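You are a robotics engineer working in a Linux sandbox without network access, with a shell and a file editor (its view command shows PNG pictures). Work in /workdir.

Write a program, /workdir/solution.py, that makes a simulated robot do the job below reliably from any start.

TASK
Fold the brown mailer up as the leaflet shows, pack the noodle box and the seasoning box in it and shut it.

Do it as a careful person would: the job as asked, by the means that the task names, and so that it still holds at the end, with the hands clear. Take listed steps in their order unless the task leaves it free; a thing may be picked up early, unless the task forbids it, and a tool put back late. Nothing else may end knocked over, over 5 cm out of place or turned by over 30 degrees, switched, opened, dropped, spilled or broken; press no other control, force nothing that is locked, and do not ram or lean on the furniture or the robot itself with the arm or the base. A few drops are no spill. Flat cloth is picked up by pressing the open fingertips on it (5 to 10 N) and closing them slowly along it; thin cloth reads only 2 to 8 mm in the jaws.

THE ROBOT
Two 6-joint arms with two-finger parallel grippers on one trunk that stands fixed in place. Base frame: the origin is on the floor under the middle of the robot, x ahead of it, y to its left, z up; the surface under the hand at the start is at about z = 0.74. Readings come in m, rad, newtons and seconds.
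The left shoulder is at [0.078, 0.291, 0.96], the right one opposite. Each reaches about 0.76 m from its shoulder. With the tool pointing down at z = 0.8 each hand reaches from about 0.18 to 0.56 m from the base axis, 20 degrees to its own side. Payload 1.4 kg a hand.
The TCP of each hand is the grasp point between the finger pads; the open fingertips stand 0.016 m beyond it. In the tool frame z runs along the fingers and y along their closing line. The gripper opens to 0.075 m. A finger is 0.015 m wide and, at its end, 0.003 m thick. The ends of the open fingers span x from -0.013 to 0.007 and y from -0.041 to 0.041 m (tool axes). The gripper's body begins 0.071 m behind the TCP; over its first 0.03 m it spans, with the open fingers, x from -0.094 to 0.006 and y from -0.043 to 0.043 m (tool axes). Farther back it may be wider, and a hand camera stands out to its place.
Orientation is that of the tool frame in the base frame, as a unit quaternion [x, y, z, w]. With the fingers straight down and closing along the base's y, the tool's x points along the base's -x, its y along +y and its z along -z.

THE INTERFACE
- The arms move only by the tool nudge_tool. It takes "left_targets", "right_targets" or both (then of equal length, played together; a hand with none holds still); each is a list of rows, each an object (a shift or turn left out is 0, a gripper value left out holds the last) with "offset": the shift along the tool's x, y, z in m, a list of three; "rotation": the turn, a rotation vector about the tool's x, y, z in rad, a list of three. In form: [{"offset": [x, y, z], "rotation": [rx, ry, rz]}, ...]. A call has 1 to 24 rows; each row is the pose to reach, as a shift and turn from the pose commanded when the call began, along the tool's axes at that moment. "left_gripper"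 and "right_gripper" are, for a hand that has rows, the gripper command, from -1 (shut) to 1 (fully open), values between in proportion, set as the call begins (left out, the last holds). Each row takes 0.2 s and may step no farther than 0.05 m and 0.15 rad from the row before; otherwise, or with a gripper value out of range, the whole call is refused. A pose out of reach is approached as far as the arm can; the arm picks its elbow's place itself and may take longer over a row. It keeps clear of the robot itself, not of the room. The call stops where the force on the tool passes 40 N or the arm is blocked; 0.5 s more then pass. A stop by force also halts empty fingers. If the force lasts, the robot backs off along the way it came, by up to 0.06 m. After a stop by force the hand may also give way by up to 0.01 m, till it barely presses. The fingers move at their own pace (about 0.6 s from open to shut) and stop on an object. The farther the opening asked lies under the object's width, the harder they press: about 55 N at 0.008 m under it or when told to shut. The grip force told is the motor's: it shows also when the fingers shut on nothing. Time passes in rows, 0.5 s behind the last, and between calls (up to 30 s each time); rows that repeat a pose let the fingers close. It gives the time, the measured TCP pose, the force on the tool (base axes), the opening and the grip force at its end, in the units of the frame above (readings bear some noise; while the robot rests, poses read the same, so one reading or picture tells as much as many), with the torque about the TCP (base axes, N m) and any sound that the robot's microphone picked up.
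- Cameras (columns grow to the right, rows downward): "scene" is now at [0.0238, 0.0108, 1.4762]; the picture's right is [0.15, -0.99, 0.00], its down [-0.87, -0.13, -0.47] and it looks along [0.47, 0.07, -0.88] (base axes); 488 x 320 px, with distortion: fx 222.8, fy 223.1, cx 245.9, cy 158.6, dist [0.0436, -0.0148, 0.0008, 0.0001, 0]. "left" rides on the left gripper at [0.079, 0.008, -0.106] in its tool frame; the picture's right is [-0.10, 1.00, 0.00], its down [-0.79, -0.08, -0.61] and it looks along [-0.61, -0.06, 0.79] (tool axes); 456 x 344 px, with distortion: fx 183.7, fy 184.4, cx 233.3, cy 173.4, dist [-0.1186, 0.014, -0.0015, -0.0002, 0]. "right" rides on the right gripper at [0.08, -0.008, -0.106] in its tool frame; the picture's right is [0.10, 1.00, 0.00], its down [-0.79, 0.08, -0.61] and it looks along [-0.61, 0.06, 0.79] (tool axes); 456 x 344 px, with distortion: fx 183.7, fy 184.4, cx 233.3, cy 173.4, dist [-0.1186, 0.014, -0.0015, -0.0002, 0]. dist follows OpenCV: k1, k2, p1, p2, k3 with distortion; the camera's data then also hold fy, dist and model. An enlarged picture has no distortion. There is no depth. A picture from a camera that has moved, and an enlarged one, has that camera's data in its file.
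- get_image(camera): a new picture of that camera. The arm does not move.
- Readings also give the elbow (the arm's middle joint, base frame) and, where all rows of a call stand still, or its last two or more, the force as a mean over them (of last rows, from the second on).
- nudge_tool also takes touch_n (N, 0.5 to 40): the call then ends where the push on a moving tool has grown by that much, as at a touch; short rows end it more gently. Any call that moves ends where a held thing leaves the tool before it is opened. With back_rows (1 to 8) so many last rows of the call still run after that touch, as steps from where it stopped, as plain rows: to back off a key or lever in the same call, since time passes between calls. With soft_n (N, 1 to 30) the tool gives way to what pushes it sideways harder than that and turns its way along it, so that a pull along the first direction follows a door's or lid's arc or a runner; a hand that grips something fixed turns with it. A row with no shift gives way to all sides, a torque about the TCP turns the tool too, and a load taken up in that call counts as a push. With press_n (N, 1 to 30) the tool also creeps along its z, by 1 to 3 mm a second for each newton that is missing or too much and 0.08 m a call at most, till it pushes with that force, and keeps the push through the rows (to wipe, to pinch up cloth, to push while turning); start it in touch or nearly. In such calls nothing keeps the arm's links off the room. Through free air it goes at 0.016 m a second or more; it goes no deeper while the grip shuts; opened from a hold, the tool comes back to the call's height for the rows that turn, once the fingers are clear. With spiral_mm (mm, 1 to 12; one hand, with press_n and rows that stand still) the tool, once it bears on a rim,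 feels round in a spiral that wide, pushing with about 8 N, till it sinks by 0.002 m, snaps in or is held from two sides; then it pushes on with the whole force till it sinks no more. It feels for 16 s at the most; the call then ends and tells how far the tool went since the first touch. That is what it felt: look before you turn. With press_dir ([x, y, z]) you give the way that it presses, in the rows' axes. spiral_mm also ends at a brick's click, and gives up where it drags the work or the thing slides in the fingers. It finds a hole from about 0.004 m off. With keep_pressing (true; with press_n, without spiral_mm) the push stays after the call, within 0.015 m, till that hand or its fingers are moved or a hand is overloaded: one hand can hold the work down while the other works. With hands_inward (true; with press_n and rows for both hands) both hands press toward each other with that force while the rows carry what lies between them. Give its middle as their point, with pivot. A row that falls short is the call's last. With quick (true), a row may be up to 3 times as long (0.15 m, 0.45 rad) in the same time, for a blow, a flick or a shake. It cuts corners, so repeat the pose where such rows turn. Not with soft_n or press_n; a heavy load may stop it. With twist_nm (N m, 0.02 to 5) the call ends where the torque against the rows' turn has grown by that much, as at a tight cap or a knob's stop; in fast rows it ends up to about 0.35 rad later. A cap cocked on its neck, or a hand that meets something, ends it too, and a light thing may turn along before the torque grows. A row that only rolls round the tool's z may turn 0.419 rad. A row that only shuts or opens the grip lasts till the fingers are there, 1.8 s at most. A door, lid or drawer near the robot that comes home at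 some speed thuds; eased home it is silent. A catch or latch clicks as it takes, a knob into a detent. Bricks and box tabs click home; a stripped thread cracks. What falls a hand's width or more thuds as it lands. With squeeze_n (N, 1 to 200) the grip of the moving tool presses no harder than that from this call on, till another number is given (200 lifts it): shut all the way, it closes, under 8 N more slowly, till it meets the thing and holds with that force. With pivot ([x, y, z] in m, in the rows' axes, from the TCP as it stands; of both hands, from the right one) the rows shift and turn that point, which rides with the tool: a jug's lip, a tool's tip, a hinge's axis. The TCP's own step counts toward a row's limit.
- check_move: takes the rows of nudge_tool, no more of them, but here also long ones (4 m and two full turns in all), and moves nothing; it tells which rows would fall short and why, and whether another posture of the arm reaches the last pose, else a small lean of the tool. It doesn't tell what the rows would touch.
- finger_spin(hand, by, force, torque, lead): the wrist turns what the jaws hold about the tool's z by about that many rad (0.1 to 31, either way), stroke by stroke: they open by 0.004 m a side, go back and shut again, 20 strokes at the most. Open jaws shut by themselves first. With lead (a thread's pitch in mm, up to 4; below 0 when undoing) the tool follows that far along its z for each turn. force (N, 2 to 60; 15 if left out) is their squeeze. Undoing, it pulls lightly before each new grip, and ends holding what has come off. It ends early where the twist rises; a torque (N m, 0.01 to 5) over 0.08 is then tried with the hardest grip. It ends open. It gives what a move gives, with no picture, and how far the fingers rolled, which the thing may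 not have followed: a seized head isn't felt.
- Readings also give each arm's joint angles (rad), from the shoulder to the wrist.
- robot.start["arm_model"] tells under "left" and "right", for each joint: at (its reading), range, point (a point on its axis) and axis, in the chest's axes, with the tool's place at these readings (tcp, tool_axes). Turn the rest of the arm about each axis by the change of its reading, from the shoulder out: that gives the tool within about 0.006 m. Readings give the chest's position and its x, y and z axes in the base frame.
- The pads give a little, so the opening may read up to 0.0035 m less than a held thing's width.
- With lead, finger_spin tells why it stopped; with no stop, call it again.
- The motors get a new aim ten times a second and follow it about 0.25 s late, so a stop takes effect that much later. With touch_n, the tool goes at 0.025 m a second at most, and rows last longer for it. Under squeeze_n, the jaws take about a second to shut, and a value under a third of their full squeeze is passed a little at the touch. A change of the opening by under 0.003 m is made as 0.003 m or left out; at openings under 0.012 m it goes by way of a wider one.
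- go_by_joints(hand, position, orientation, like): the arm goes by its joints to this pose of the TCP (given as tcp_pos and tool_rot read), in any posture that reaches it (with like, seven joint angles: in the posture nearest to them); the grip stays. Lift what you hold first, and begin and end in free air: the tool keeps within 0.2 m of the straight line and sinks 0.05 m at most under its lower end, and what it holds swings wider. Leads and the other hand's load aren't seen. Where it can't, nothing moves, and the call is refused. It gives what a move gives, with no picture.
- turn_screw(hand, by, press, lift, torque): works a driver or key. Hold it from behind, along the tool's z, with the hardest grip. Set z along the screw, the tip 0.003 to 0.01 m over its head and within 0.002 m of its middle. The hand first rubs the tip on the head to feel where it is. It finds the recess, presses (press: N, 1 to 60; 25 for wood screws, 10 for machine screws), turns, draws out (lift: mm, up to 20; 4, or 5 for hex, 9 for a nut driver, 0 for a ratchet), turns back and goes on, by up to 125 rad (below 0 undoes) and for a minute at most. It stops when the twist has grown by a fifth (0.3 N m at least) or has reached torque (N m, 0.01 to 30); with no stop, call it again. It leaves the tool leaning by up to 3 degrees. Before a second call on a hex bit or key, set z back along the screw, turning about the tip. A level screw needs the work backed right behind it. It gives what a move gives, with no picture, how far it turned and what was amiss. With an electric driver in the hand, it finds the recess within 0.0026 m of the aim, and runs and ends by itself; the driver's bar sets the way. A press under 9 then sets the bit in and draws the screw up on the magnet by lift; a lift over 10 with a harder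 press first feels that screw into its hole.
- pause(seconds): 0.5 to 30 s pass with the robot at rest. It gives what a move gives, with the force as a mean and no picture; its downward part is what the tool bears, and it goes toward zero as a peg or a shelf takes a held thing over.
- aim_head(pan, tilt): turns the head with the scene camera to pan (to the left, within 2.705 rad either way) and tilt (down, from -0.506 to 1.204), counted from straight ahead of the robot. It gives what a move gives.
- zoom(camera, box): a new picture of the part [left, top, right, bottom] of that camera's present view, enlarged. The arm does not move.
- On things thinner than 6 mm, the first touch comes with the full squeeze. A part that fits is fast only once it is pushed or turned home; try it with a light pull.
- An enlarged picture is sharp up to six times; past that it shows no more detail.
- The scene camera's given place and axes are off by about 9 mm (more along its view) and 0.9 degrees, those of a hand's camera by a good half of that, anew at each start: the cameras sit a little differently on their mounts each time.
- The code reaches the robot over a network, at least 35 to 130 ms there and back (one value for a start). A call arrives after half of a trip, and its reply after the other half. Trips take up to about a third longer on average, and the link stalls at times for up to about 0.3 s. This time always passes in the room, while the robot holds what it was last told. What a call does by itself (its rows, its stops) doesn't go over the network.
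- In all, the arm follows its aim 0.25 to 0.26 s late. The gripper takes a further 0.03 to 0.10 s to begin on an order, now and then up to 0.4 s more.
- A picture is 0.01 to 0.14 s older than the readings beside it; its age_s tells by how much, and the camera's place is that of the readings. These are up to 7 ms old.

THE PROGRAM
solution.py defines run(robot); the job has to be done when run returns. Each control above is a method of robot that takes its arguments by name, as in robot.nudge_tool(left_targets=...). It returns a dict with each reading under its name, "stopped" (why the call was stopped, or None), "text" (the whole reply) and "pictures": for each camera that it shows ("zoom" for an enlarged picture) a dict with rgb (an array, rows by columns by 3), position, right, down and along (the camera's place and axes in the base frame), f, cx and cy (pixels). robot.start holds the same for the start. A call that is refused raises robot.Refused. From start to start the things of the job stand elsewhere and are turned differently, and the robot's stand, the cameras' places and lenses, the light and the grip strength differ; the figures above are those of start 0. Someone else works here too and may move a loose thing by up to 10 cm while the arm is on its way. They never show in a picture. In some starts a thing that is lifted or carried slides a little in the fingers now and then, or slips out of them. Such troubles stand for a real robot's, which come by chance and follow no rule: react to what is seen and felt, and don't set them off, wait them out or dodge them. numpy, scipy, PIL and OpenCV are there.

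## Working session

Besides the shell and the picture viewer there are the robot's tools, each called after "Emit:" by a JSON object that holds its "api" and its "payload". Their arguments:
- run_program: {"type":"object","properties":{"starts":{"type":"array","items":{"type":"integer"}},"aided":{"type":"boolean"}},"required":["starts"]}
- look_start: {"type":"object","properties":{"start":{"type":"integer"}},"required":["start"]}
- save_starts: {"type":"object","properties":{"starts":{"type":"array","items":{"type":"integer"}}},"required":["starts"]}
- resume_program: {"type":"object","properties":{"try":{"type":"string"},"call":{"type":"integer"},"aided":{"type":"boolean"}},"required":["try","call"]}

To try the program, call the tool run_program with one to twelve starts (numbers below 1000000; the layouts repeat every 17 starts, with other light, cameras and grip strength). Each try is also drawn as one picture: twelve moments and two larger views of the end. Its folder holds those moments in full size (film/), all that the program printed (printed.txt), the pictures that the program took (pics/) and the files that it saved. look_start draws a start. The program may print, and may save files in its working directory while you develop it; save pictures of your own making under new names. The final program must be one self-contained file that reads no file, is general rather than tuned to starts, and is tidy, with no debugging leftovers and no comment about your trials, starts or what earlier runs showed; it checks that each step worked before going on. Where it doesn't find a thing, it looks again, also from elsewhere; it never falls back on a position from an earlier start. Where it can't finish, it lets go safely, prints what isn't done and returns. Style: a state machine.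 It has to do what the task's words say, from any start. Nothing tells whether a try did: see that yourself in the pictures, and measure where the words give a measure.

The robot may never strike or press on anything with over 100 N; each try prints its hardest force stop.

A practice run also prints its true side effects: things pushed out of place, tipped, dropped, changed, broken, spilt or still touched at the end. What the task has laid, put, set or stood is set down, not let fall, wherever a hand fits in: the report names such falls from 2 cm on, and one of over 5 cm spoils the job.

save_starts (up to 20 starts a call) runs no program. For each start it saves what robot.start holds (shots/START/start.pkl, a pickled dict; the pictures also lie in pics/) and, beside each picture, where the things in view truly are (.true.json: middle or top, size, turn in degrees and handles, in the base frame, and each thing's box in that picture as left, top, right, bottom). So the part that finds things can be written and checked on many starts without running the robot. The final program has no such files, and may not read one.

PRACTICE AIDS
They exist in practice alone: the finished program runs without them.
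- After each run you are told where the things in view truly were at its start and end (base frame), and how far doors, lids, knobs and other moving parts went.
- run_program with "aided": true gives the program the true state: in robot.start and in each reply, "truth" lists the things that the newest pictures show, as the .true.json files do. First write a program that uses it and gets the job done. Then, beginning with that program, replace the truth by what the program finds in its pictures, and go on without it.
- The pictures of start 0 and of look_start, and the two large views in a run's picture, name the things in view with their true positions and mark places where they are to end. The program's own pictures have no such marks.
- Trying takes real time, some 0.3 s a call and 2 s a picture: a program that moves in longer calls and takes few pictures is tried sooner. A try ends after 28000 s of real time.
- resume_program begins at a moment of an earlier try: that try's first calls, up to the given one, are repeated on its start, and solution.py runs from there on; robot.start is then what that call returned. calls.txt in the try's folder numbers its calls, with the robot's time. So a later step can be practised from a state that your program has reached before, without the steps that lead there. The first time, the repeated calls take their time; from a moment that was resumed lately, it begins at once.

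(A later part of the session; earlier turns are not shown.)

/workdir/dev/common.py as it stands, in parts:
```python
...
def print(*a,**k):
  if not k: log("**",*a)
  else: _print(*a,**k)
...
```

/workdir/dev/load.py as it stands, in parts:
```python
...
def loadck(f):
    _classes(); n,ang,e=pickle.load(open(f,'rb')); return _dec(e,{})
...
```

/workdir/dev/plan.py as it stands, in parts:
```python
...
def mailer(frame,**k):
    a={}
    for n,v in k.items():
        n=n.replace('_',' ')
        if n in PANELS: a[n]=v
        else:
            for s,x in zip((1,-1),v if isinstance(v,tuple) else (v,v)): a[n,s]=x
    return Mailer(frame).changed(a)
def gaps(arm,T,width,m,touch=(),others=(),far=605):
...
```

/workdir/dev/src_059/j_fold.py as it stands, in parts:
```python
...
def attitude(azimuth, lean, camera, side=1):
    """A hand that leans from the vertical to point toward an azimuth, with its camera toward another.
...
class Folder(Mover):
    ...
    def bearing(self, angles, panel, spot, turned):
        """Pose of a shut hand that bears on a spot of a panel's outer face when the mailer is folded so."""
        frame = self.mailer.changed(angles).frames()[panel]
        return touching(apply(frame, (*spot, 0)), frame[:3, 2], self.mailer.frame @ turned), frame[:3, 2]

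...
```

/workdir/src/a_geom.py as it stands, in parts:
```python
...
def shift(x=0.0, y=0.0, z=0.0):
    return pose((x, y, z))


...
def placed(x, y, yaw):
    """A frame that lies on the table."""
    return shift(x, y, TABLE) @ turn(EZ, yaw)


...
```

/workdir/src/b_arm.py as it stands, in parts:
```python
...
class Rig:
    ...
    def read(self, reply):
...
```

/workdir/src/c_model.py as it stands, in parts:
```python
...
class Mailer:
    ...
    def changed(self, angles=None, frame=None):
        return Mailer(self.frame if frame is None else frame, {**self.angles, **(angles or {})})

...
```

```bash
cd /workdir; cat src/b_arm.py src/c_model.py; cat dev/dry.py
```

```text
# ---------------------------------------------------------------- arms

JOINT_LOW = vec(-2.58, -1.535, 0.035, -1.535, 0.035, -2.059)
JOINT_HIGH = vec(3.01, 2.059, 3.054, 1.535, 3.106, 2.059)
JOINT_STIFFNESS = vec(270, 330, 230, 19, 17.5, 14)
JOINT_FLEX = vec(0.0006, 0.0006, 0.0006, 0.009, 0.009, 0.009)
JOINT_FRICTION = vec(0.7, 2.2, 1.6, 0.18, 0.14, 0.14)
UPPER_ARM, FOREARM, WRIST_LINK = 264.0, vec(245, 0, 60), 74.0
WRIST_TO_TIP = vec(44, 0, 182.3)
TIP_TO_TCP = shift(z=-16)
FINGERS_DOWN = np.diag([-1.0, 1.0, -1.0])
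FULL_WIDTH = 75.0
CALL_ROWS = 24
WORK_CENTRE = shift(370, 0, 780)


def about_x(a):
    c, s = np.cos(a), np.sin(a)
    return np.array([[1, 0, 0], [0, c, -s], [0, s, c]])


def about_y(a):
    c, s = np.cos(a), np.sin(a)
    return np.array([[c, 0, s], [0, 1, 0], [-s, 0, c]])


def about_z(a):
    c, s = np.cos(a), np.sin(a)
    return np.array([[c, -s, 0], [s, c, 0], [0, 0, 1]])


class Arm:
    """Kinematics of one arm, as its motors read and as it truly stands.

    `errors` holds the offsets of the six joints, of the arm's base and of the hand's camera.
    """

    def __init__(self, name):
        self.name = name
        self.side = 1.0 if name == "left" else -1.0
        self.base = vec(60, 300 * self.side, 960)
        self.errors = np.zeros(18)
        self.joints = self.posture = self.aimed = self.force = self.width = None
        self.mount = self.ends = self.taken_at = None
        self.load = []
        self.adrift = False

    def links(self, q):
        """Frames of the upper arm, the forearm, the wrist link and the hand."""
        s = self.side
        swing = about_z(-s * q[0])
        upper = pose(self.base + 20 * swing[:, 0], swing @ about_y(q[1]))
        fore = pose(apply(upper, UPPER_ARM * EZ), swing @ about_y(q[1] + q[2] - np.pi / 2))
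        wrist = pose(apply(fore, FOREARM), swing @ about_y(q[1] + q[2] + q[3] - np.pi))
        R = wrist[:3, :3] @ about_x(s * (q[4] - np.pi / 2)) @ about_z(s * q[5]) @ FINGERS_DOWN
        return upper, fore, wrist, pose(apply(wrist, -WRIST_LINK * EZ) + R @ WRIST_TO_TIP, R)

    def forward(self, q):
        return self.links(q)[3]

    def backward(self, T):
        """Joint angles for a pose, and by how much the arm could stretch further (mm)."""
        s, R = self.side, T[:3, :3]
        w = T[:3, 3] - R @ WRIST_TO_TIP - self.base
        azimuth = np.arctan2(w[1], w[0])
        M = about_z(-azimuth) @ R @ FINGERS_DOWN
        pitch = np.arctan2(M[0, 2], M[2, 2])
        lean = np.arcsin(np.clip(-M[1, 2], -1, 1))
        roll = np.arctan2(M[1, 0], M[1, 1])
        x = np.hypot(w[0], w[1]) - 20 + WRIST_LINK * np.sin(pitch)
        z = w[2] + WRIST_LINK * np.cos(pitch)
        a, b, d = UPPER_ARM, np.hypot(FOREARM[0], FOREARM[2]), np.hypot(x, z)
        bend = np.arccos(np.clip((d * d - a * a - b * b) / (2 * a * b), -1, 1))
        q1 = np.arctan2(x, z) - np.arctan2(b * np.sin(bend), a + b * np.cos(bend))
        q2 = bend + np.arctan2(FOREARM[2], FOREARM[0])
        q3 = (pitch - q1 - q2) % (2 * np.pi) - np.pi
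        return vec(-s * azimuth, q1, q2, q3, s * lean + np.pi / 2, s * roll), a + b - d

    def base_error(self, errors=None):
        errors = self.errors if errors is None else errors
        return WORK_CENTRE @ twist(errors[6:12]) @ inverse(WORK_CENTRE)

    def true_pose(self, q, errors=None):
        errors = self.errors if errors is None else errors
        return self.base_error(errors) @ self.forward(q + errors[:6])

    def camera_pose(self, q, errors=None):
        errors = self.errors if errors is None else errors
        return self.true_pose(q, errors) @ self.mount @ twist(errors[12:])

    def solve(self, T):
        """Joint readings at which the hand truly has the pose T, and their margin (rad)."""
        q, spare = self.backward(inverse(self.base_error()) @ T)
        q = q - self.errors[:6]
        return q, min((q - JOINT_LOW).min(), (JOINT_HIGH - q).min(), spare / 100)

    def margin(self, poses):
        return min(self.solve(T)[1] for T in poses)

    def bridge(self, start, goal):
        """Rows of joint angles on the straight line after `start`, as few as the limit on a row allows."""
        count = 1
        while True:
            rows = list(np.linspace(start, goal, count + 1))
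            poses = [self.forward(q) for q in rows]
            worst = (np.array([apart(A, B) for A, B in zip(poses, poses[1:])]) / (44, 8)).max()
            if worst <= 1:
                return rows[1:]
            count = max(count + 1, int(count * worst))

    def levers(self, q):
        """The torque (N m) on each joint for each newton at the fingers' end."""
        here = self.true_pose(q)[:3, 3]
        return np.array([self.true_pose(q + d)[:3, 3] - here for d in 1e-3 * np.eye(6)])

    def pushing(self, T, force):
        """The pose to command so that the soft arm stands at T while it pushes with this force (N)."""
        q = self.solve(T)[0]
        return self.true_pose(q + self.levers(q) @ force * (1 / JOINT_STIFFNESS + JOINT_FLEX))

    @property
    def push(self):
        """The force with which the fingers' end pushes, as told by how far the joints give."""
        torques = JOINT_STIFFNESS * (self.aimed - self.joints) / JOINT_FRICTION
        return np.linalg.lstsq(self.levers(self.joints) / JOINT_FRICTION[:, None], torques, rcond=None)[0]

    @property
    def pose(self):
        return self.true_pose(self.joints - JOINT_FLEX * JOINT_STIFFNESS * (self.aimed - self.joints))

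    @property
    def aim(self):
        return self.true_pose(self.aimed)


def evened(tracks):
    """The same lists, the shorter ones filled up with their last entry."""
    count = max(len(rows) for rows in tracks.values())
    return {arm: (list(rows) + [rows[-1]] * count)[:count] for arm, rows in tracks.items()}


class Rig:
    """The robot's controls, in true poses."""

    def __init__(self, robot):
        self.robot = robot
        self.left, self.right = self.arms = Arm("left"), Arm("right")
        self.clicks = 0
        self.read(robot.start)
        self.settle(self.arms)

    def settle(self, arms):
        """After a stop, as at the start, these arms are told to be about where they are."""
        for arm in arms:
            arm.aimed, arm.adrift = arm.joints, True

    def anchor(self, arm):
        """Names the arm's aim outright, so that later steps count from a known command again."""
        T = arm.forward(arm.aimed) @ TIP_TO_TCP
        log("anchor", arm.name, np.degrees(arm.aimed - arm.joints))
        self.read(self.robot.go_by_joints(hand=arm.name, position=(T[:3, 3] / 1000).tolist(), like=arm.posture,
                                          orientation=Rotation.from_matrix(T[:3, :3]).as_quat().tolist()))
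        log("      ", arm.name, np.degrees(arm.aimed - arm.joints), self.robot.last["text"][-200:].split("\n")[-1])
        arm.adrift = False

    def other(self, arm):
        return self.right if arm is self.left else self.left

    def read(self, reply):
        for arm in self.arms:
            R = Rotation.from_quat(reply[arm.name + "_tool_rot"]).as_matrix()
            tcp = pose(1000 * np.asarray(reply[arm.name + "_tcp_pos"]), R)
            arm.joints = arm.backward(tcp @ inverse(TIP_TO_TCP))[0]
            arm.posture = [float(angle) for angle in reply[arm.name + "_joint angles"]]
            arm.force = np.asarray(reply[arm.name + "_contact_force"], float)
            arm.width = 1000 * reply[arm.name + "_gripper_width"]
        self.clicks += "".join(re.findall(r"heard:.*", reply["text"])).count("click")
        return reply

    def play(self, tracks, widths=None, **options):
        """Runs rows of joint angles ({arm: rows}) to their end.

        A stop lets both arms go slack. They are taken on again if only card has sprung from the fingers,
        and once if a hand that holds still has been jolted.
        """
        tracks, jolts = evened(tracks), 0
        still = [arm.name for arm in self.arms if arm not in tracks]
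        while any(tracks.values()):
            call = dict(options)
            for arm, rows in tracks.items():
                origin = inverse(arm.forward(arm.aimed) @ TIP_TO_TCP)
                steps = [untwist(origin @ arm.forward(q) @ TIP_TO_TCP) for q in rows[:CALL_ROWS]]
                call[arm.name + "_targets"] = [
                    {"offset": (x[:3] / 1000).tolist(), "rotation": x[3:].tolist()} for x in steps]
                if widths and arm in widths:
                    call[arm.name + "_gripper"] = float(np.clip(2 * widths[arm] / FULL_WIDTH - 1, -1, 1))
            reply = self.read(self.robot.nudge_tool(**call))
            stop = re.search(r"row (\d+) \((\w+) hand\).*(left the tool|passed its limit)", reply["stopped"] or "")
            jolted = bool(stop) and stop[3] == "passed its limit"
            jolts += jolted
            if stop and not any(arm.load for arm in self.arms) and (not jolted or stop[2] in still and jolts == 1):
                rest = {arm: tracks.get(arm, [arm.aimed] * CALL_ROWS)[int(stop[1]) - 1:] for arm in self.arms}
                self.settle(self.arms)
                back = evened({arm: arm.bridge(arm.aimed, rows[0]) for arm, rows in rest.items()})
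                tracks = evened({arm: back[arm] + rows[1:] * (arm in tracks) for arm, rows in rest.items()})
            elif reply["stopped"]:
                self.settle(self.arms)
                raise Trouble("a move was cut short: " + reply["stopped"])
            elif "short by" in reply["text"]:
                log("short", [(arm.name, np.degrees(arm.joints), np.degrees([arm.aimed] + rows[:CALL_ROWS]).round().tolist()) for arm, rows in tracks.items()])
                self.settle(tracks)
                raise OutOfReach("an arm falls short of its way")
            else:
                for arm, rows in tracks.items():
                    arm.aimed, tracks[arm] = rows[:CALL_ROWS][-1], rows[CALL_ROWS:]

    def rows(self, ways, step=40.0, swing=7.5):
        """Joint rows along straight lines through the poses in {arm: poses}, played together."""
        count = max(len(way) for way in ways.values())
        ways = {arm: [arm.aim] + way for arm, way in evened(ways).items()}
        tracks = {arm: [] for arm in ways}
        for i in range(count):
            gaps = np.array([apart(way[i], way[i + 1]) for way in ways.values()])
            n = max(1, int(np.ceil((gaps / (step, swing)).max())))
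            for arm, way in ways.items():
                for k in range(1, n + 1):
                    q, margin = arm.solve(between(way[i], way[i + 1], k / n))
                    if margin < 0:
                        raise Trouble("a pose lies out of the %s arm's reach" % arm.name)
                    tracks[arm].append(q)
        return tracks

    def move(self, ways, widths=None, step=40.0, swing=7.5, rest=0, **options):
        tracks = self.rows(ways, step, swing)
        self.play({arm: rows + rows[-1:] * rest for arm, rows in tracks.items()}, widths, **options)

    def steer(self, arm, way, lead=(0, 0, 0), **options):
        """Goes through (pose, force) pairs and makes up for what the soft arm falls short of the last.

        `lead` is added to the commands; it is returned as it has grown.
        """
        lead = vec(*lead)
        self.move({arm: [pose(lead) @ arm.pushing(T, force) for T, force in way]}, rest=1, **options)
        for _ in range(2):
            miss = way[-1][0][:3, 3] - arm.pose[:3, 3]
            if np.linalg.norm(miss) < 2 or np.linalg.norm(arm.push) > 16:
                break
            lead += 0.8 * miss.clip(-8, 8)
            self.move({arm: [pose(lead) @ arm.pushing(*way[-1])]}, rest=1)
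        return lead

    def sweep(self, arm, way, width=None, rest=0):
        """Goes through these joint angles on straight lines of the joints."""
        rows = [q for a, b in zip([arm.aimed] + way, way) for q in arm.bridge(a, b)]
        self.play({arm: rows + rows[-1:] * rest}, None if width is None else {arm: width})

    def grip(self, widths, rows=3, **options):
        self.play({arm: [arm.aimed] * rows for arm in widths}, widths, **options)


# ---------------------------------------------------------------- the mailer

CARD = 3.0
WALL_Y, SIDE_X, EAR_X, WING_X = 59.0, 98.0, 95.0, 87.3
TOP_X, INNER_X, LID_Y, FLAP_Y, FLAP_END = 161.4, 168.2, 122.0, 237.0, 293.6


class Panel:
    """A flat part of the blank: its outline and the crease by which it hangs on its parent."""

    def __init__(self, parent, pivot, outward, outline, holes=()):
        self.parent = parent
        self.pivot = vec(*pivot, CARD / 2)
        self.outward = vec(*outward, 0)
        self.axis = np.cross(self.outward, EZ)
        outline = np.array(outline, float)
        if cv2.contourArea(outline.astype(np.float32), True) < 0:
            outline = outline[::-1]
        self.outline = outline
        hull = cv2.convexHull(outline.astype(np.float32))[:, 0].astype(float)
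        along = unit(np.roll(hull, -1, 0) - hull)
        self.sides = np.column_stack([along[:, 1], -along[:, 0]])
        self.limits = (self.sides * hull).sum(1)
        self.points, self.normals = self.sample(outline)
        self.holes = [self.sample(np.array(hole, float)) for hole in holes]

    @staticmethod
    def sample(outline, spacing=5.0):
        """Points along the straight edges of an outline, with their outward normals."""
        points, normals = [], []
        for a, b in zip(outline, np.roll(outline, -1, 0)):
            length = np.linalg.norm(b - a)
            if length > 9:
                t = (b - a) / length
                for u in np.linspace(2.5, length - 2.5, max(2, int(length / spacing))):
                    points.append((*(a + t * u), CARD / 2))
                    normals.append((t[1], -t[0], 0))
        return np.array(points), np.array(normals)

    def outside(self, points):
        """How far points of the blank's plane lie outside the panel (below 0: inside)."""
        return (points[..., :2] @ self.sides.T - self.limits).max(-1)


def mirrored(half):
    return half + [(-x, y) for x, y in half[::-1]]


def make_panels():
    panels = {
        "base": Panel(None, (0, 0), (0, 1), mirrored([(SIDE_X, -WALL_Y), (SIDE_X, WALL_Y)])),
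        "front": Panel("base", (0, -WALL_Y), (0, -1), mirrored(
            [(5, -112.5), (9.5, -117), (10.4, -121), (EAR_X, -121), (EAR_X, -WALL_Y)])),
        "back": Panel("base", (0, WALL_Y), (0, 1), mirrored([(EAR_X, WALL_Y), (EAR_X, LID_Y)])),
        "lid": Panel("back", (0, LID_Y), (0, 1), mirrored([(WING_X, LID_Y), (WING_X, FLAP_Y)])),
        "flap": Panel("lid", (0, FLAP_Y), (0, 1), mirrored(
            [(82.3, FLAP_Y), (82.4, 271.3), (78.4, 284.4), (69.8, 291.2), (60, FLAP_END)])),
    }
    ear = [(EAR_X, 62.2), (145.2, 62.2), (149.3, 66.2), (149.3, 103.7), (124.8, 117.4), (EAR_X, 119.7)]
    inner = [(INNER_X, 55.9), (228, 52.8), (228, 40.5), (231, 39), (231, 23.5), (228, 22)]
    sided = {
        "front ear": ("front", EAR_X, [(x, -y) for x, y in ear]),
        "back ear": ("back", EAR_X, ear),
        "outer": ("base", SIDE_X, [(SIDE_X, -59.7), (TOP_X, -59.7), (TOP_X, 59.7), (SIDE_X, 59.7)]),
        "top": ("outer", TOP_X, [(TOP_X, -56.2), (INNER_X, -55.9), (INNER_X, 55.9), (TOP_X, 56.2)]),
        "inner": ("top", INNER_X, inner + [(x, -y) for x, y in inner[::-1]]),
        "wing": ("lid", WING_X, [(WING_X, 124.5), (102, 129), (115, 138), (128.5, 153.5), (140.7, 173.6),
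                                 (140.9, 210.5), (WING_X, 229.9)]),
    }
    for s in (1, -1):
        for name, (parent, x, outline) in sided.items():
            parent = (parent, s) if parent in sided else parent
            panels[name, s] = Panel(parent, (s * x, 0), (s, 0), [(s * x, y) for x, y in outline])
    return panels


PANELS = make_panels()
NAMES = list(PANELS)
HINGES = NAMES[1:]


def cut_edges(name):
    """Which points on a panel's outline lie on a cut edge, not on a crease."""
    points, cut = PANELS[name].points, True
    for hinge in HINGES:
        if name in (hinge, PANELS[hinge].parent):
            cut &= abs((points - PANELS[hinge].pivot) @ PANELS[hinge].outward) > 1
    return cut


CUT = np.concatenate([cut_edges(name) for name in NAMES])


def hangs_on(name, hinge):
    return name is not None and (name == hinge or hangs_on(PANELS[name].parent, hinge))


class Mailer:
    """Where the mailer lies and how far each crease is folded."""

    def __init__(self, frame, angles=None):
        self.frame = frame
        self.angles = dict(angles or dict.fromkeys(HINGES, 0.0))

    def changed(self, angles=None, frame=None):
        return Mailer(self.frame if frame is None else frame, {**self.angles, **(angles or {})})

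    def frames(self):
        """For each panel, the pose that takes points of the flat blank to where they are."""
        frames = {"base": self.frame}
        for name in HINGES:
            panel = PANELS[name]
            frames[name] = frames[panel.parent] @ turn(panel.axis, self.angles[name], panel.pivot)
        return frames

    def corners(self):
        frames = self.frames()
        return np.vstack([apply(frames[n], np.insert(p.outline, 2, CARD / 2, 1)) for n, p in PANELS.items()])


def cast(frames, eye, points):
    """For rays from the eye through points: the first panel hit (-1: none) and how far along."""
    nearest, hit = np.full(len(points), np.inf), np.full(len(points), -1)
    for i, (name, panel) in enumerate(PANELS.items()):
        back = inverse(frames[name])
        origin = apply(back, eye)
        rays = apply(back, points) - origin
        t = (CARD / 2 - origin[2]) / np.where(abs(rays[:, 2]) < 1e-6, 1e-6, rays[:, 2])
        closer = (t > 0) & (t < nearest) & (panel.outside(origin + rays * t[:, None]) < 0.3)
        nearest[closer], hit[closer] = t[closer], i
    return hit, nearest

# dry.py checkpoint.pkl [state] [x=..] [lid=.. flap=..]: the dev solution with ideal arms and no pictures; prints least joint margin and gap to trunk/other arm per state
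import os,sys,pickle,time; ck=os.path.abspath(sys.argv[1]); os.chdir('/tmp'); G={}; exec(compile(open('/workdir/solution.py').read(),'solution.py','exec'),G); np=G['np']
opt={a.split('=')[0]:float(a.split('=')[1]) for a in sys.argv[2:] if '=' in a}; args=[a for a in sys.argv[2:] if '=' not in a]
G['log']=lambda *a:print(*a) if a and a[0]=='**' else None; G['say']=lambda *a,**k:None
n=[0,0]; t=[time.time()]; worst=[(9,''),(999,'')]
def cp(w,name): print('   ',n,'%.0fs'%(time.time()-t[0]),'margin %.2f %s gap %.0f %s'%(*worst[0],*worst[1])); print(name,end=''); t[0]=time.time(); worst[:]=[(9,''),(999,'')]
G['checkpoint']=cp
def play(s,tracks,widths=None,**o):
    n[0]+=1; n[1]+=max(map(len,tracks.values())); s.clicks+=1
    f=sys._getframe(1)
    while f.f_code.co_name in('move','steer','sweep','grip','travel','bend','park','approach'): f=f.f_back
    for a,r in tracks.items():
        a.aimed=a.joints=r[-1]; where=a.name[0]+':'+f.f_code.co_name
        worst[0]=min(worst[0],(min(a.solve(a.true_pose(q))[1] for q in r),where))
        o_=s.other(a); room=G['Room']([],9999,G['arm_solids'](o_,o_.joints,o_.width))
        worst[1]=min(worst[1],(min(room.gap([x for i,x in enumerate(G['arm_solids'](a,q,a.width)) if i>3]) for q in r[::-3]),where))
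    for a,w in (widths or {}).items(): a.width=max(w,3.0) if not (o.get('squeeze_n')==25 and w==0 and a.width>70) else 51.0
G['Rig'].play=play; G['Rig'].read=lambda s,r:None
G['Arm'].push=property(lambda s:np.array([0,0,-20.])); G['Arm'].pushing=lambda s,T,f:T
Wk=G['Worker']; Wk.fit_mailer=lambda *a,**k:True; Wk.look_at_box=lambda s,n:s.boxes[n]
Wk.hand_picture=lambda s,a:None; Wk.scene=lambda s,*a,**k:None
G['find_box']=lambda name,*a,**k:w.boxes.get(name) or G['Box'](name,w.mailer.frame@G['shift'](0,13,3))
class R:
    start={}; Refused=KeyError
    def __getattr__(s,n): return lambda **k:{'text':''}
G['_classes'](); _,_,e=pickle.load(open(ck,'rb')); e['__c']='Job'; w=G['_dec'](e,{}); w.robot=G['Spy'](R())
for k,v in dict(locked=set(),holder=None,failures=0,clicks=0,gaze=(0.0,1.1),**G['NEW_FIELDS']).items(): w.__dict__.setdefault(k,v)
for a in w.arms: a.__dict__.setdefault('load',[]); a.adrift=False
if 'edge' in opt: w.near_edge=opt.pop('edge')
w.mailer=w.mailer.changed(opt)
G['Packer'].look_at_lid=lambda s:(s.travel(s.right,s.mailer.frame@G['shift'](205,-20,180)@G['attitude'](175,52,180),75,keep=30),(s.mailer.angles['lid'],s.mailer.angles['flap']))[1]
import traceback
G['Job'].recover=lambda s,g:print([f.name+':%d'%f.lineno for f in traceback.extract_tb(sys.exc_info()[2])][2:])
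G['begin']=lambda r:(w,args[0].replace('_',' ') if args else w.state)
G['run_states'](R()); cp(w,'\n')
```

```bash
cd /workdir; cat dev/plan.py | head -70; cat dev/load.py | head -50; cat dev/hooks.py
```

```text
exec(open('/workdir/dev/load.py').read())
from scipy.optimize import minimize
ARMS={1:Arm('right'),-1:Arm('left')}
def att(az,lean,cam,s=1):
    "pointing azimuth, lean, camera azimuth in the mailer frame, mirrored for s=-1"
    return hand((0,0,0),vec(s*cos(az)*sin(lean),sin(az)*sin(lean),-cos(lean)),vec(s*cos(cam),sin(cam),0))
def mailer(frame,**k):
    a={}
    for n,v in k.items():
        n=n.replace('_',' ')
        if n in PANELS: a[n]=v
        else:
            for s,x in zip((1,-1),v if isinstance(v,tuple) else (v,v)): a[n,s]=x
    return Mailer(frame).changed(a)
def gaps(arm,T,width,m,touch=(),others=(),far=605):
    "margin(deg), gap of cards, gap of touched cards beyond the fingertip, table/trunk, other arm"
    q,mg=arm.solve(T); S=arm_solids(arm,q,width)
    P=mailer_points(m,but=touch); g1=min(s.distance(F,P) for s,F in S)
    g2=99
    if touch:
        P=mailer_points(m,but=[n for n in NAMES if n not in touch]); loc=apply(inverse(T),P); P=P[loc[:,2]<-12]
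        if len(P): g2=min(s.distance(F,P) for s,F in S)
    body=[x for i,x in enumerate(S) if i not in (0,2)]
    g3=Room([],far).gap(body)
    g4=99
    for O in others:
        sk=np.vstack([apply(F,s.skin) for s,F in O]); g4=min(g4,min(s.distance(F,sk) for s,F in S))
        sk=np.vstack([apply(F,s.skin) for s,F in S]); g4=min(g4,min(s.distance(F,sk) for s,F in O))
    return vec(np.degrees(mg),g1,g2,g3,g4)
def sol(arm,T,width=0): return arm_solids(arm,arm.solve(T)[0],width)
def draw(items,m,out='/tmp/a.png'):
    "items: list of solids lists; three orthographic views"
    ims=[]
    for (a,b,sa,sb,ca,cb) in ((1,0,-1,-1,0,380),(1,2,-1,-1,0,900),(0,2,1,-1,380,900)):
        im=np.full((460,460,3),255,np.uint8); f=lambda P:(np.c_[sa*(P[:,a]-ca),sb*(P[:,b]-cb)]*0.85+230).round().astype(np.int32)
        fr=m.frames()
        for n,p in PANELS.items(): cv2.polylines(im,[f(apply(fr[n],np.insert(p.outline,2,1.5,1)))],True,(20,80,160),1,cv2.LINE_AA)
        for S,c in zip(items,[(200,0,0),(0,140,0),(0,0,0),(160,0,160)]*3):
            for s,F in S: cv2.polylines(im,[cv2.convexHull(f(apply(F,s.corners)))],True,c,1,cv2.LINE_AA)
        ims.append(im)
    return np.hstack(ims)
def densify(s,step=7.0):
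    h=ConvexHull(s.corners); P=[s.skin]
    for t in h.simplices:
        for i,j in ((0,1),(1,2),(0,2)):
            a,b=s.corners[t[i]],s.corners[t[j]]; P.append(np.linspace(a,b,int(np.linalg.norm(a-b)/step)+2))
    s.skin=np.unique(np.vstack(P).round(0),axis=0)
for _s in [*FINGERS[1],*FINGERS[-1],*HAND_PARTS,*WRIST_PARTS]: densify(_s)
import glob,pickle,json,sys,os,time
for f in sorted(glob.glob('/workdir/src/*.py')): exec(compile(open(f).read(),f,'exec'))
np.set_printoptions(precision=2,suppress=True,linewidth=200)
def overlay(pic,m=None,scale=2,mask=True):
    im=cv2.resize(pic.rgb[:,:,::-1],None,fx=scale,fy=scale,interpolation=cv2.INTER_CUBIC).copy()
    if mask:
        cs,_=cv2.findContours(cv2.resize(pic.covered,None,fx=scale,fy=scale),cv2.RETR_LIST,cv2.CHAIN_APPROX_NONE); cv2.drawContours(im,cs,-1,(255,255,0),1)
    if m is not None:
        e=Edges(m,pic)
        for p,r in zip(e.pixels,e.rim): cv2.circle(im,tuple(((p+.5)*scale-.5).round().astype(int)),1,(0,0,255) if r else (0,255,0),-1)
    return im
def grid(ims,cols,out='/tmp/a.png'):
    h=max(i.shape[0] for i in ims);w=max(i.shape[1] for i in ims)
    ims=[cv2.copyMakeBorder(i,0,h-i.shape[0],0,w-i.shape[1],cv2.BORDER_CONSTANT) for i in ims]
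    while len(ims)%cols: ims.append(np.zeros_like(ims[0]))
    cv2.imwrite(out,np.vstack([np.hstack(ims[i:i+cols]) for i in range(0,len(ims),cols)]))
class Fake:
    def __init__(s,i): s.start=pickle.load(open(f'/workdir/shots/{i}/start.pkl','rb'))
def true_things(i):
    T={}
    for f in glob.glob(f'/workdir/shots/{i}/pics/*.true.json'):
        for t in json.load(open(f))['things']: T[t['name']]=t
    return T
_cwd=os.getcwd(); os.chdir('/tmp'); exec(open('/workdir/dev/hooks.py').read()); os.chdir(_cwd)
def log(*a): print(*a)
def loadck(f):
    _classes(); n,ang,e=pickle.load(open(f,'rb')); return _dec(e,{})
def runpic(f):
    d=json.load(open(f[:-4]+'.json')); d={k:np.array(v) if isinstance(v,list) else v for k,v in d.items()}; d['rgb']=cv2.imread(f)[:,:,::-1].copy(); return d
np.set_printoptions(precision=2)

# ======== development hooks (not part of the final program)
import pickle, time, sys, base64, zlib, traceback
np.set_printoptions(precision=1, suppress=True, linewidth=220)
_LOG = open('log.txt', 'a')
def log(*a): print(*a, file=_LOG, flush=True)
SHORT = {'front wall': 'F', 'back wall': 'B', 'lid': 'Lid', 'tuck flap': 'T'}
LONG = {'front wall': 'front', 'back wall': 'back', 'lid': 'lid', 'tuck flap': 'flap'}
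for _s, _g in (('left', -1), ('right', 1)):
    for _n, _k, _l in (('front ear', 'fe', 'front ear'), ('back ear', 'be', 'back ear'), ('outer wall', 'o', 'outer'), ('wall top', 't', 'top'), ('inner wall', 'i', 'inner'), ('lid wing', 'w', 'wing')):
        SHORT[_s + ' ' + _n] = _s[0].upper() + _k; LONG[_s + ' ' + _n] = (_l, _g)
class Spy:
    def __init__(s, robot, n=0):
        s._r = robot; s.start = robot.start; s.Refused = robot.Refused; s.n = n; s.T = {}; s.t = 0; s.angles = {}; s.note(robot.start)
    def note(s, r):
        t = r.get('truth') or []
        if 'left_moment' in r: s.last = r
        s.now = {x['name']: x for x in (t['things'] if isinstance(t, dict) else t)}; s.T.update(s.now); s.t = r.get('time_s', s.t)
        s.angles.update({LONG[n[13:]]: x['now'] for n, x in s.now.items() if 'now' in x and n[13:] in LONG})
    def __getattr__(s, name):
        def f(**k):
            r = getattr(s._r, name)(**k); s.n += 1; s.note(r)
            x = ' | '.join(l for l in r['text'].split('\n') if l and not l.startswith(('time_s', 'left_', 'right_', 'chest', 'head pan')) and 'joints allow' not in l and 'stops so far' not in l)
            if x and name in ('nudge_tool', 'pause', 'go_by_joints'): log('   !! #%d' % s.n, x[:260])
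            for a in ('left', 'right'):
                F = r.get(a + '_contact_force')
                if name == 'nudge_tool' and np.linalg.norm(F) > 30: log('   !F #%d' % s.n, a, F)
            return r
        return f
    def tstr(s):
        m = s.now.get('brown mailer')
        o = '' if not m else 'M%s y%s t%s ' % ([int(round(v * 1000)) for v in m['centre']], m['yaw'], m.get('tilt'))
        o += ''.join('%s%s y%.0f t%s ' % (n[0].upper(), [int(round(v * 1000)) for v in t['centre']], t['yaw'], t.get('tilt')) for n, t in s.now.items() if n.endswith(' box') and abs(t['centre'][1]) < 0.2)
        return o + ' '.join('%s=%.0f' % (SHORT[n[13:]], t['now']) for n, t in sorted(s.now.items()) if 'now' in t and n[13:] in SHORT and abs(t['now']) > 1.5 and (n[13:] in ('lid', 'tuck flap') or 'wing' in n or abs(t['now'] - 90) > 2.5))
def say(w, *arms, tag=''):
    for a in arms: pickle.dump((a.name, tag, a.aimed, a.joints, a.force, np.array(w.robot.last[a.name + '_moment'])), open('rec.pkl', 'ab'))
    Mi = inverse(w.mailer.frame)
    log('#%d %.0fs' % (w.robot.n, w.robot.t), tag, *['%s %s P%s w%.0f' % (a.name[0], apply(Mi, a.pose[:3, 3]), (Mi[:3, :3] @ a.push).round(), a.width) for a in arms], w.robot.tstr())
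def seen_log(w, f, loose):
    R = {v: SHORT[k] for k, v in LONG.items()}; m = w.robot.now.get('brown mailer'); T = f.mailer.frame
    off = '' if not m else 'off%s %.1f' % ((T[:2, 3] - 1000 * np.array(m['centre'][:2])).round(), wrap(yaw_of(T) - m['yaw']))
    log('   look#%d %.2f n%d' % (w.robot.n, f.share, f.count), off, ' '.join('%s=%.0f/%.0f' % (R[h], f.mailer.angles[h], w.robot.angles.get(h, 0)) for h in HINGES if abs(f.mailer.angles[h] - w.robot.angles.get(h, 0)) > 2.5 or loose.get(h, 0) > 5))
def keep_look(w, pictures, guesses, spread):
    P = [dict(rgb=p.rgb, eye=p.eye, f=p.focus[0], fy=p.focus[1], cx=p.centre[0], cy=p.centre[1], dist=p.lens, covered=p.covered) for p in pictures]
    pickle.dump((w.robot.n, P, w.mailer.frame, w.mailer.angles, guesses, spread, dict(w.robot.angles), w.robot.now.get('brown mailer')), open('looks.pkl', 'ab'))
_CL = {}
def _enc(o, memo):
    if type(o).__name__ in _CL and not isinstance(o, type):
        if id(o) not in memo:
            memo[id(o)] = d = {'__c': type(o).__name__}; d['v'] = {k: _enc(v, memo) for k, v in vars(o).items() if k not in ('robot', 'shots')}
        return memo[id(o)]
    if isinstance(o, dict): return {k: _enc(v, memo) for k, v in o.items()}
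    if isinstance(o, (list, tuple)): return type(o)(_enc(v, memo) for v in o)
    return o
def _dec(o, memo):
    if isinstance(o, dict) and '__c' in o:
        if id(o) not in memo:
            memo[id(o)] = x = object.__new__(_CL[o['__c']]); x.__dict__.update({k: _dec(v, memo) for k, v in o['v'].items()})
        return memo[id(o)]
    if isinstance(o, dict): return {k: _dec(v, memo) for k, v in o.items()}
    if isinstance(o, (list, tuple)): return type(o)(_dec(v, memo) for v in o)
    return o
def _classes(): _CL.update({k: v for k, v in globals().items() if isinstance(v, type) and k in ('Worker', 'Mover', 'Job', 'Folder', 'Packer', 'Arm', 'Mailer', 'Sighting', 'Box', 'Solid')})
def checkpoint(w, name):
    w.heard = ''; _classes(); pickle.dump((w.robot.n, w.robot.angles, _enc(w, {})), open('ck_%s.pkl' % name, 'wb')); log('== checkpoint', name, 'call', w.robot.n, 't %.0f' % w.robot.t, w.robot.tstr())
def restore(robot, blob, cls):
    _classes(); n, ang, e = pickle.loads(zlib.decompress(base64.b64decode(blob))); e['__c'] = cls.__name__; w = _dec(e, {}); w.robot = Spy(robot, n); w.robot.angles = {**ang, **w.robot.angles}; w.heard = ''
    for k, v in NEW_FIELDS.items(): w.__dict__.setdefault(k, v)
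    for a in w.arms: a.__dict__.setdefault('adrift', False)
    return w
NEW_FIELDS = {}
RESUME = None
```

```bash
cd /workdir; cat src/d_body.py; cat src/g_survey.py
```

```text
# ---------------------------------------------------------------- the robot's shape

class Solid:
    """A convex body, with points on its skin."""

    def __init__(self, corners):
        self.corners = np.array(corners, float)
        hull = ConvexHull(self.corners)
        self.planes = np.unique(hull.equations.round(3), axis=0)
        self.centre = (self.corners.min(0) + self.corners.max(0)) / 2
        self.radius = np.linalg.norm(self.corners - self.centre, axis=1).max()
        shares = np.array([(i, j, 3 - i - j) for i in range(4) for j in range(4 - i)]) / 3
        skin = (shares @ self.corners[hull.simplices]).reshape(-1, 3)
        self.skin = np.unique(skin.round(1), axis=0)

    def distance(self, T, points):
        """A lower bound of the distance of points from the body at the pose T."""
        local = (points - T[:3, 3]) @ T[:3, :3]
        far = np.linalg.norm(local - self.centre, axis=1) - self.radius
        near = far < 40
        if near.any():
            far[near] = (local[near] @ self.planes[:, :3].T + self.planes[:, 3]).max(1)
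        return far.min()


def block(xs, ys, zs):
    return [(x, y, z) for x in xs for y in ys for z in zs]


def drum(a, b, radius):
    a, b = vec(*a), vec(*b)
    ring = np.linalg.svd((b - a)[None])[2][1:]
    return [end + radius * vec(cos(t), sin(t)) @ ring for end in (a, b) for t in np.arange(22.5, 360, 45)]


def finger(s):
    end, waist = block((-9, 6), (0, 3 * s), (0,)), block((-33, 6), (0, 6 * s), (-25,))
    return Solid(end + waist), Solid(waist + block((-94, 6), (0, 27 * s), (-83,)))


FINGERS = {s: finger(s) for s in (1, -1)}
HAND_PARTS = [Solid(block((-94, 6), (-48, 48), (-117, -83))),
              Solid(drum((-44, 0, -117), (-44, 0, -205), 32)),
              Solid(block((63, 97), (-22, 22), (-139, -105)) + block((0,), (-8, 8), (-125, -100)))]
WRIST_PARTS = [Solid(block((20, 85), (-32, 32), (-106, -20))), Solid(drum((0, -38, 0), (0, 38, 0), 36))]
FOREARM_PART = Solid(drum((0, 0, 45), (245, 0, 60), 44))
UPPER_PART = Solid(drum((0, 0, 0), (0, 0, 290), 52))


def hand_solids(T, width):
    fingers = [(part, T @ shift(y=s * width / 2)) for s in FINGERS for part in FINGERS[s]]
    return fingers + [(part, T) for part in HAND_PARTS]


def arm_solids(arm, q, width):
    """The arm's parts and their poses: the fingers first, the upper arm last."""
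    upper, fore, wrist, tip = (arm.base_error() @ T for T in arm.links(q + arm.errors[:6]))
    return (hand_solids(tip, width) + [(part, tip) for part in arm.load] + [(part, wrist) for part in WRIST_PARTS]
            + [(FOREARM_PART, fore), (UPPER_PART, upper)])


TRUNK = [Solid(block((-200, 155), (-420, 420), (865, 895))), Solid(drum((-20, 0, 890), (-20, 0, 1500), 60))]


def card_points(panel, spacing=9.0):
    low, high = panel.outline.min(0), panel.outline.max(0)
    inside = np.array([(x, y) for x in np.arange(low[0] + 4, high[0], spacing)
                       for y in np.arange(low[1] + 4, high[1], spacing)])
    flat = np.vstack([inside[panel.outside(inside) < 0], panel.outline, panel.points[:, :2]])
    return np.insert(flat, 2, CARD / 2, 1)


CARD_POINTS = {name: card_points(panel) for name, panel in PANELS.items()}


def mailer_points(mailer, but=()):
    frames = mailer.frames()
    return np.vstack([apply(frames[n], CARD_POINTS[n]) for n in NAMES if n not in but])


class Room:
    """What an arm has to keep clear of: the table, the leaflet, the trunk and loose points."""

    def __init__(self, points, far_limit, other_solids=()):
        self.far_limit = far_limit
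        self.points = np.vstack([np.zeros((1, 3))] + list(points))
        self.other = list(other_solids)
        self.other_skin = np.vstack([np.zeros((1, 3))] + [apply(T, solid.skin) for solid, T in self.other])

    def gap(self, solids):
        """The least distance between these solids and the room; the robot's own parts count as nearer."""
        skin = np.vstack([apply(T, solid.skin) for solid, T in solids])
        gaps = [skin[:, 2].min() - TABLE, self.far_limit - skin[:, 0].max()]
        gaps += [solid.distance(T, self.points) for solid, T in solids]
        gaps += [solid.distance(T, self.other_skin) - 5 for solid, T in solids]
        gaps += [solid.distance(T, skin) - 5 for solid, T in self.other]
        free = np.vstack([apply(T, solid.corners) for solid, T in solids if solid is not UPPER_PART])
        return min(gaps + [part.distance(np.eye(4), free) for part in TRUNK])


def plan_way(arm, start, goal, width, room, keep=18.0):
    """Joint angles to pass on a free way from start to goal, or None."""
    def gap(q):
        return room.gap(arm_solids(arm, q, width))

    def reach(a, b):
        return float(abs(b - a) @ (500, 550, 450, 280, 200, 110))

    ends = [(q, gap(q)) for q in (start, goal)]

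    def free(a, b):
        t = 0.0
        while t < 1:
            q = a + (b - a) * t
            spare = gap(q) - min([keep] + [g - 2 + 0.12 * reach(q, end) for end, g in ends])
            if spare < 0:
                return False
            t += max(15, 1.5 * spare) / max(reach(a, b), 1)
        return True

    def lifted(q, by):
        T = arm.true_pose(q)
        for share in (0.0, 0.15, 0.3):
            moved, margin = arm.solve(pose(by + share * (arm.base - T[:3, 3]) * (1, 1, 0)) @ T)
            if margin > 0.03:
                return moved
        return q

    def drawn_back(q, by):
        moved, margin = arm.solve(arm.true_pose(q) @ shift(z=-by))
        return moved if margin > 0.03 else q

    def ways():
        yield []
        for back in (0, 60):
            for height in (50, 110, 190, 270):
                first, last = drawn_back(start, back), drawn_back(goal, back)
                a, b = lifted(first, height * EZ), lifted(last, height * EZ)
                yield from ([first, a], [b, last], [first, a, b, last])
        chance = np.random.default_rng(0)
        for k in range(150):
            a, b = (lifted(q, chance.uniform((-90, -130, 0), (50, 130, 220))) for q in (start, goal))
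            middle = np.clip((a + b) / 2 + chance.normal(0, 0.35, 6), JOINT_LOW + 0.05, JOINT_HIGH - 0.05)
            yield [a, middle, b] if k % 2 and arm.solve(arm.true_pose(middle))[1] > 0.05 else [a, b]

    for way in ways():
        stops = [start] + [q for q in way if q is not start and q is not goal] + [goal]
        if all(free(a, b) for a, b in zip(stops, stops[1:])):
            return stops[1:]
    return plan_way(arm, start, goal, width, room, 5.0) if keep > 5 else None

# ---------------------------------------------------------------- finding things

class TopView:
    """A picture laid flat on the table's level: rows along x, columns along y."""

    PITCH = 5.0
    CORNER = vec(0, -900)

    def __init__(self, picture):
        rows, columns = np.mgrid[0:210, 0:360]
        self.x, self.y = self.CORNER[0] + self.PITCH * rows, self.CORNER[1] + self.PITCH * columns
        pixels, shown = picture.project(np.column_stack([self.x.ravel(), self.y.ravel(), np.full(rows.size, TABLE)]))
        pixels = pixels.reshape(*rows.shape, 2)
        self.shown = shown.reshape(rows.shape) & (picture.values(picture.covered, pixels) == 0)
        colour = np.dstack([picture.values(picture.colour[..., k], pixels) for k in range(3)])
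        middle = colour[self.shown & (abs(self.x - 500) < 140) & (abs(self.y) < 480)]
        tints = middle[:, 0] - middle[:, 2]
        self.table_colour = np.median(middle[abs(tints - np.percentile(tints, 30)) < 0.08], axis=0)
        self.colour = colour - self.table_colour
        self.tint = self.colour[..., 0] - self.colour[..., 2]

    def likely_places(self, mailer, yaws, eye, count=4):
        """Frames at which the outline of this mailer best matches the brown in the view."""
        brown = (((self.tint - 0.3) / 0.25).clip(-1, 1) * self.shown).astype(np.float32)
        half, found = 64, []
        padded = cv2.copyMakeBorder(brown, *[half] * 4, cv2.BORDER_CONSTANT, value=0)
        for yaw in yaws:
            shape = np.zeros((2 * half + 1,) * 2, np.uint8)
            centre = vec(400, 0, TABLE)
            for name, T in mailer.changed(frame=placed(400, 0, yaw)).frames().items():
                corners = apply(T, np.insert(PANELS[name].outline, 2, 0, 1))
                cast_down = eye + (corners - eye) * ((TABLE - eye[2]) / (corners[:, 2:] - eye[2]))
                cv2.fillPoly(shape, [((cast_down - centre)[:, 1::-1] / self.PITCH + half).round().astype(np.int32)], 1)
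            ring = cv2.dilate(shape, np.ones((11, 11), np.uint8)) - shape
            score = cv2.matchTemplate(padded, (shape / shape.sum() - ring / ring.sum()).astype(np.float32), cv2.TM_CCORR)
            score[(abs(self.x - 450) > 280) | (abs(self.y) > 450)] = -9
            best = np.unravel_index(score.argmax(), score.shape)
            found.append((score[best], self.x[best], self.y[best], yaw))
        places = []
        for _, x, y, yaw in sorted(found, reverse=True):
            if all(abs(wrap(yaw - other[2])) > 12 for other in places):
                places.append((x, y, yaw))
        return [placed(*p) for p in places[:count]]

    def table_bounds(self, mailer):
        """The table's near edge, its right and left ends, and the line at which the leaflet begins."""
        flat = apply(inverse(mailer.frame), np.dstack([self.x, self.y, np.full(self.x.shape, TABLE)]))
        blank = np.min([panel.outside(flat) for panel in PANELS.values()], axis=0) < 25
        known = self.shown & ~blank
        bare = self.colour.mean(2) - 2 * abs(self.tint)

        def brink(places, where, axis):
            """The first of these rows or columns at which the table falls away."""
            profile = np.ma.median(np.ma.masked_array(bare, ~where), axis=axis)[places]
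            drops = np.flatnonzero((profile[:-4] - profile[4:]).filled(0) > 0.22)
            return places[drops[0] + 2] if len(drops) else places[-1]

        middle = known & (abs(self.y) < 450)
        near = self.x[brink(np.arange(78, 32, -1), middle, 1), 0]
        band = known & (self.x > near + 30) & (self.x < near + 400)
        right, left = (self.y[0, brink(180 + s * np.arange(90, 150), band, 0)] for s in (-1, 1))
        printed = (self.tint > 0.3) & middle & (self.x > near + 380)
        printed = cv2.erode(printed.astype(np.uint8), np.ones((5, 5), np.uint8)) > 0
        return near, right, left, min(self.x[printed].min(initial=1100) - 55, near + 530)


BOX_SIZES = {"noodle box": vec(130, 54, 22), "seasoning box": vec(80, 48, 18)}


class Box:
    """One of the two boxes; its frame lies under its middle, with x along its length."""

    def __init__(self, name, frame):
        self.name, self.frame = name, frame

    @property
    def size(self):
        return BOX_SIZES[self.name]

    def points(self, counts=(9, 5, 2)):
        spans = [np.linspace(*ends, n) for ends, n in zip(((-0.5, 0.5), (-0.5, 0.5), (0, 1)), counts)]
        return apply(self.frame, np.array(block(*spans)) * self.size)


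def find_box(name, picture, white, level=TABLE, near=None):
    """The box as it lies on this level, known by its colour, or None. `white` is the table's colour."""
    red, green, blue = np.moveaxis(picture.colour - white, 2, 0)
    if name == "noodle box":
        mask = (blue - red > 0.45) & (blue - green > 0.15)
    else:
        mask = (green - red > 0.25) & (green - blue > 0.1)
    size = BOX_SIZES[name]
    contours = cv2.findContours(cv2.morphologyEx(mask.astype(np.uint8), cv2.MORPH_CLOSE, np.ones((3, 3), np.uint8)),
                                cv2.RETR_EXTERNAL, cv2.CHAIN_APPROX_NONE)[0]
    pixels = [c[:, 0].astype(float) for c in contours if len(c) >= 8]
    spots = [picture.on_level(p, level + size[2] / 2)[:, :2] for p in pixels]
    directions = np.array([(cos(a), sin(a)) for a in range(0, 360, 10)])
    best = 4.5, None
    for spot in spots:
        middle = (spot.min(0) + spot.max(0)) / 2
        if not (100 < middle[0] < 850 and abs(middle[1]) < 800) or (near is not None and np.linalg.norm(middle - near[:2]) > 160):
            continue
        parts = [i for i, other in enumerate(spots) if np.linalg.norm(other - middle, axis=1).max() < 0.75 * size[0]]
        if not parts:
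            continue
        (x, y), sides, yaw = cv2.minAreaRect(np.vstack([spots[i] for i in parts]).astype(np.float32))
        extent = (np.vstack([pixels[i] for i in parts]) @ directions.T).max(0) + 1.1
        scale = np.linalg.norm(picture.eye[:3, 3] - (x, y, level)) / picture.focus[0]

        def misses(v):
            corners = Box(name, shift(z=level - TABLE) @ placed(*v)).points((2, 2, 2))
            return scale * ((picture.project(corners)[0] @ directions.T).max(0) - extent)

        fit = least_squares(misses, (x, y, yaw + 90 * (sides[0] < sides[1])), loss="soft_l1", f_scale=2)
        miss = np.median(abs(fit.fun)) / max(1.0, 0.5 * scale)
        if miss < best[0]:
            best = miss, Box(name, shift(z=level - TABLE) @ placed(*fit.x))
    return best[1]
```

```bash
cd /workdir; cat > /tmp/t1.py <<'E'
exec(open('/workdir/dev/plan.py').read())
w=loadck('/workdir/runs/059_start106/ck_fold_right_ears.pkl')
print(w.near_edge,w.far_limit,{k:round(v) for k,v in w.mailer.angles.items() if abs(v)>3})
for side in (1,-1):
  arm=w.right if side>0 else w.left
  for x in (380,410,420):
    w.mailer=w.mailer.changed(frame=placed(x,0,-90))
    for ear in (-50,-36,-14):
      out=[]
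      for key in ((193,49,285),(180,49,280),(170,49,275),(180,58,280),(170,58,275),(193,58,285),(185,40,280)):
        m=w.mailer.changed({('back ear',side):ear})
        T=w.bearing({('back ear',side):ear},('back ear',side),(134*side,83),attitude(*key,side))[0]
        g=gaps(arm,T,0,w.mailer.changed({('back ear',side):ear+14}),touch=(),far=700)
        g2=gaps(arm,T@shift(z=-40),0,w.mailer.changed({('back ear',side):ear+14}),far=700)
        out.append('%3.0f/%3.0f g%3.0f/%3.0f'%(g[0],g2[0],g[1],g2[1]))
      print(side,x,ear,' | '.join(out))
E
python3 /tmp/t1.py
```

```text
340.0 830.0 {'front': 88, 'back': 85, 'lid': 3, 'flap': 21, ('front ear', 1): -32, ('back ear', 1): -22, ('front ear', -1): -32, ('back ear', -1): -19}
1 380 -50  15/ 10 g  0/  8 |  39/ 38 g -2/  8 |  41/ 40 g -2/  9 |  30/ 29 g -3/  9 |  32/ 31 g -3/ 10 |  10/ -0 g  0/  9 |  33/ 30 g -3/  8
1 380 -36  18/ 12 g  6/ 10 |  39/ 38 g  0/  9 |  41/ 40 g -3/  8 |  29/ 29 g -0/  9 |  32/ 30 g -4/  9 |  12/  1 g  6/ 11 |  36/ 31 g  3/  9
1 380 -14  25/ 14 g  9/ 15 |  38/ 38 g  7/ 12 |  40/ 39 g  4/ 10 |  29/ 29 g  8/ 13 |  31/ 30 g  4/ 11 |  18/  5 g  9/ 16 |  40/ 32 g  7/ 12
1 410 -50  -2/ -7 g -2/  7 |  26/ 24 g -2/  8 |  41/ 40 g -2/  9 |  26/ 23 g -3/  9 |  32/ 31 g -3/ 10 |  -8/-14 g -3/ 10 |  16/ 13 g -3/  8
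1 410 -36   1/ -6 g  6/  9 |  29/ 27 g  0/  9 |  40/ 40 g -3/  8 |  29/ 25 g -0/  9 |  31/ 30 g -4/  9 |  -5/-12 g -3/  7 |  19/ 16 g  3/  9
1 410 -14   8/ -0 g  9/ 15 |  36/ 33 g  7/ 12 |  40/ 39 g  4/ 10 |  29/ 29 g  8/ 13 |  31/ 30 g  4/ 11 |   1/-11 g  9/ 14 |  26/ 23 g  7/ 12
1 420 -50  -8/-13 g -3/  8 |  20/ 18 g -2/  8 |  41/ 40 g -2/  9 |  21/ 17 g -3/  9 |  32/ 31 g -3/ 10 | -14/-20 g -4/ 16 |  10/  7 g -3/  8
1 420 -36  -5/-10 g -2/  7 |  23/ 21 g  0/  9 |  40/ 40 g -3/  8 |  23/ 19 g -0/  9 |  31/ 30 g -4/  9 | -11/-18 g -4/ 11 |  13/ 10 g  3/  9
1 420 -14   2/ -7 g  9/ 13 |  30/ 27 g  7/ 12 |  40/ 39 g  4/ 10 |  29/ 24 g  8/ 13 |  31/ 30 g  4/ 11 |  -5/-12 g  3/ 12 |  20/ 17 g  7/ 12
-1 380 -50  26/ 20 g  0/  8 |  41/ 40 g -2/  8 |  43/ 42 g -2/  9 |  32/ 31 g -3/  9 |  34/ 33 g -3/ 10 |  20/ 13 g  0/  9 |  43/ 38 g -3/  8
-1 380 -36  29/ 22 g  6/ 10 |  41/ 40 g  0/  9 |  43/ 42 g -3/  8 |  31/ 31 g -0/  9 |  34/ 32 g -4/  9 |  23/ 13 g  6/ 11 |  46/ 38 g  3/  9
-1 380 -14  33/ 24 g  9/ 15 |  41/ 40 g  7/ 12 |  42/ 41 g  4/ 10 |  31/ 31 g  8/ 13 |  33/ 32 g  4/ 11 |  27/ 15 g  9/ 16 |  48/ 40 g  7/ 12
-1 410 -50   8/  3 g  0/  8 |  37/ 34 g -2/  8 |  43/ 42 g -2/  9 |  32/ 31 g -3/  9 |  34/ 33 g -3/ 10 |   3/ -5 g  0/  8 |  26/ 23 g -3/  8
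-1 410 -36  11/  6 g  6/ 10 |  39/ 37 g  0/  9 |  43/ 42 g -3/  8 |  31/ 31 g -0/  9 |  34/ 32 g -4/  9 |   5/ -6 g  6/ 10 |  29/ 26 g  3/  9
-1 410 -14  18/ 12 g  9/ 15 |  40/ 40 g  7/ 12 |  42/ 41 g  4/ 10 |  31/ 31 g  8/ 13 |  33/ 32 g  4/ 11 |  12/  3 g  9/ 16 |  36/ 33 g  7/ 12
-1 420 -50   2/ -3 g  0/  8 |  31/ 29 g -2/  8 |  43/ 42 g -2/  9 |  31/ 27 g -3/  9 |  34/ 33 g -3/ 10 |  -3/-10 g -3/  6 |  20/ 17 g -3/  8
-1 420 -36   5/ -2 g  6/ 10 |  34/ 31 g  0/  9 |  43/ 42 g -3/  8 |  31/ 29 g -0/  9 |  34/ 32 g -4/  9 |  -0/ -7 g  5/  9 |  23/ 20 g  3/  9
-1 420 -14  12/  6 g  9/ 15 |  40/ 37 g  7/ 12 |  42/ 41 g  4/ 10 |  31/ 31 g  8/ 13 |  33/ 32 g  4/ 11 |   6/ -7 g  9/ 16 |  30/ 27 g  7/ 12
```

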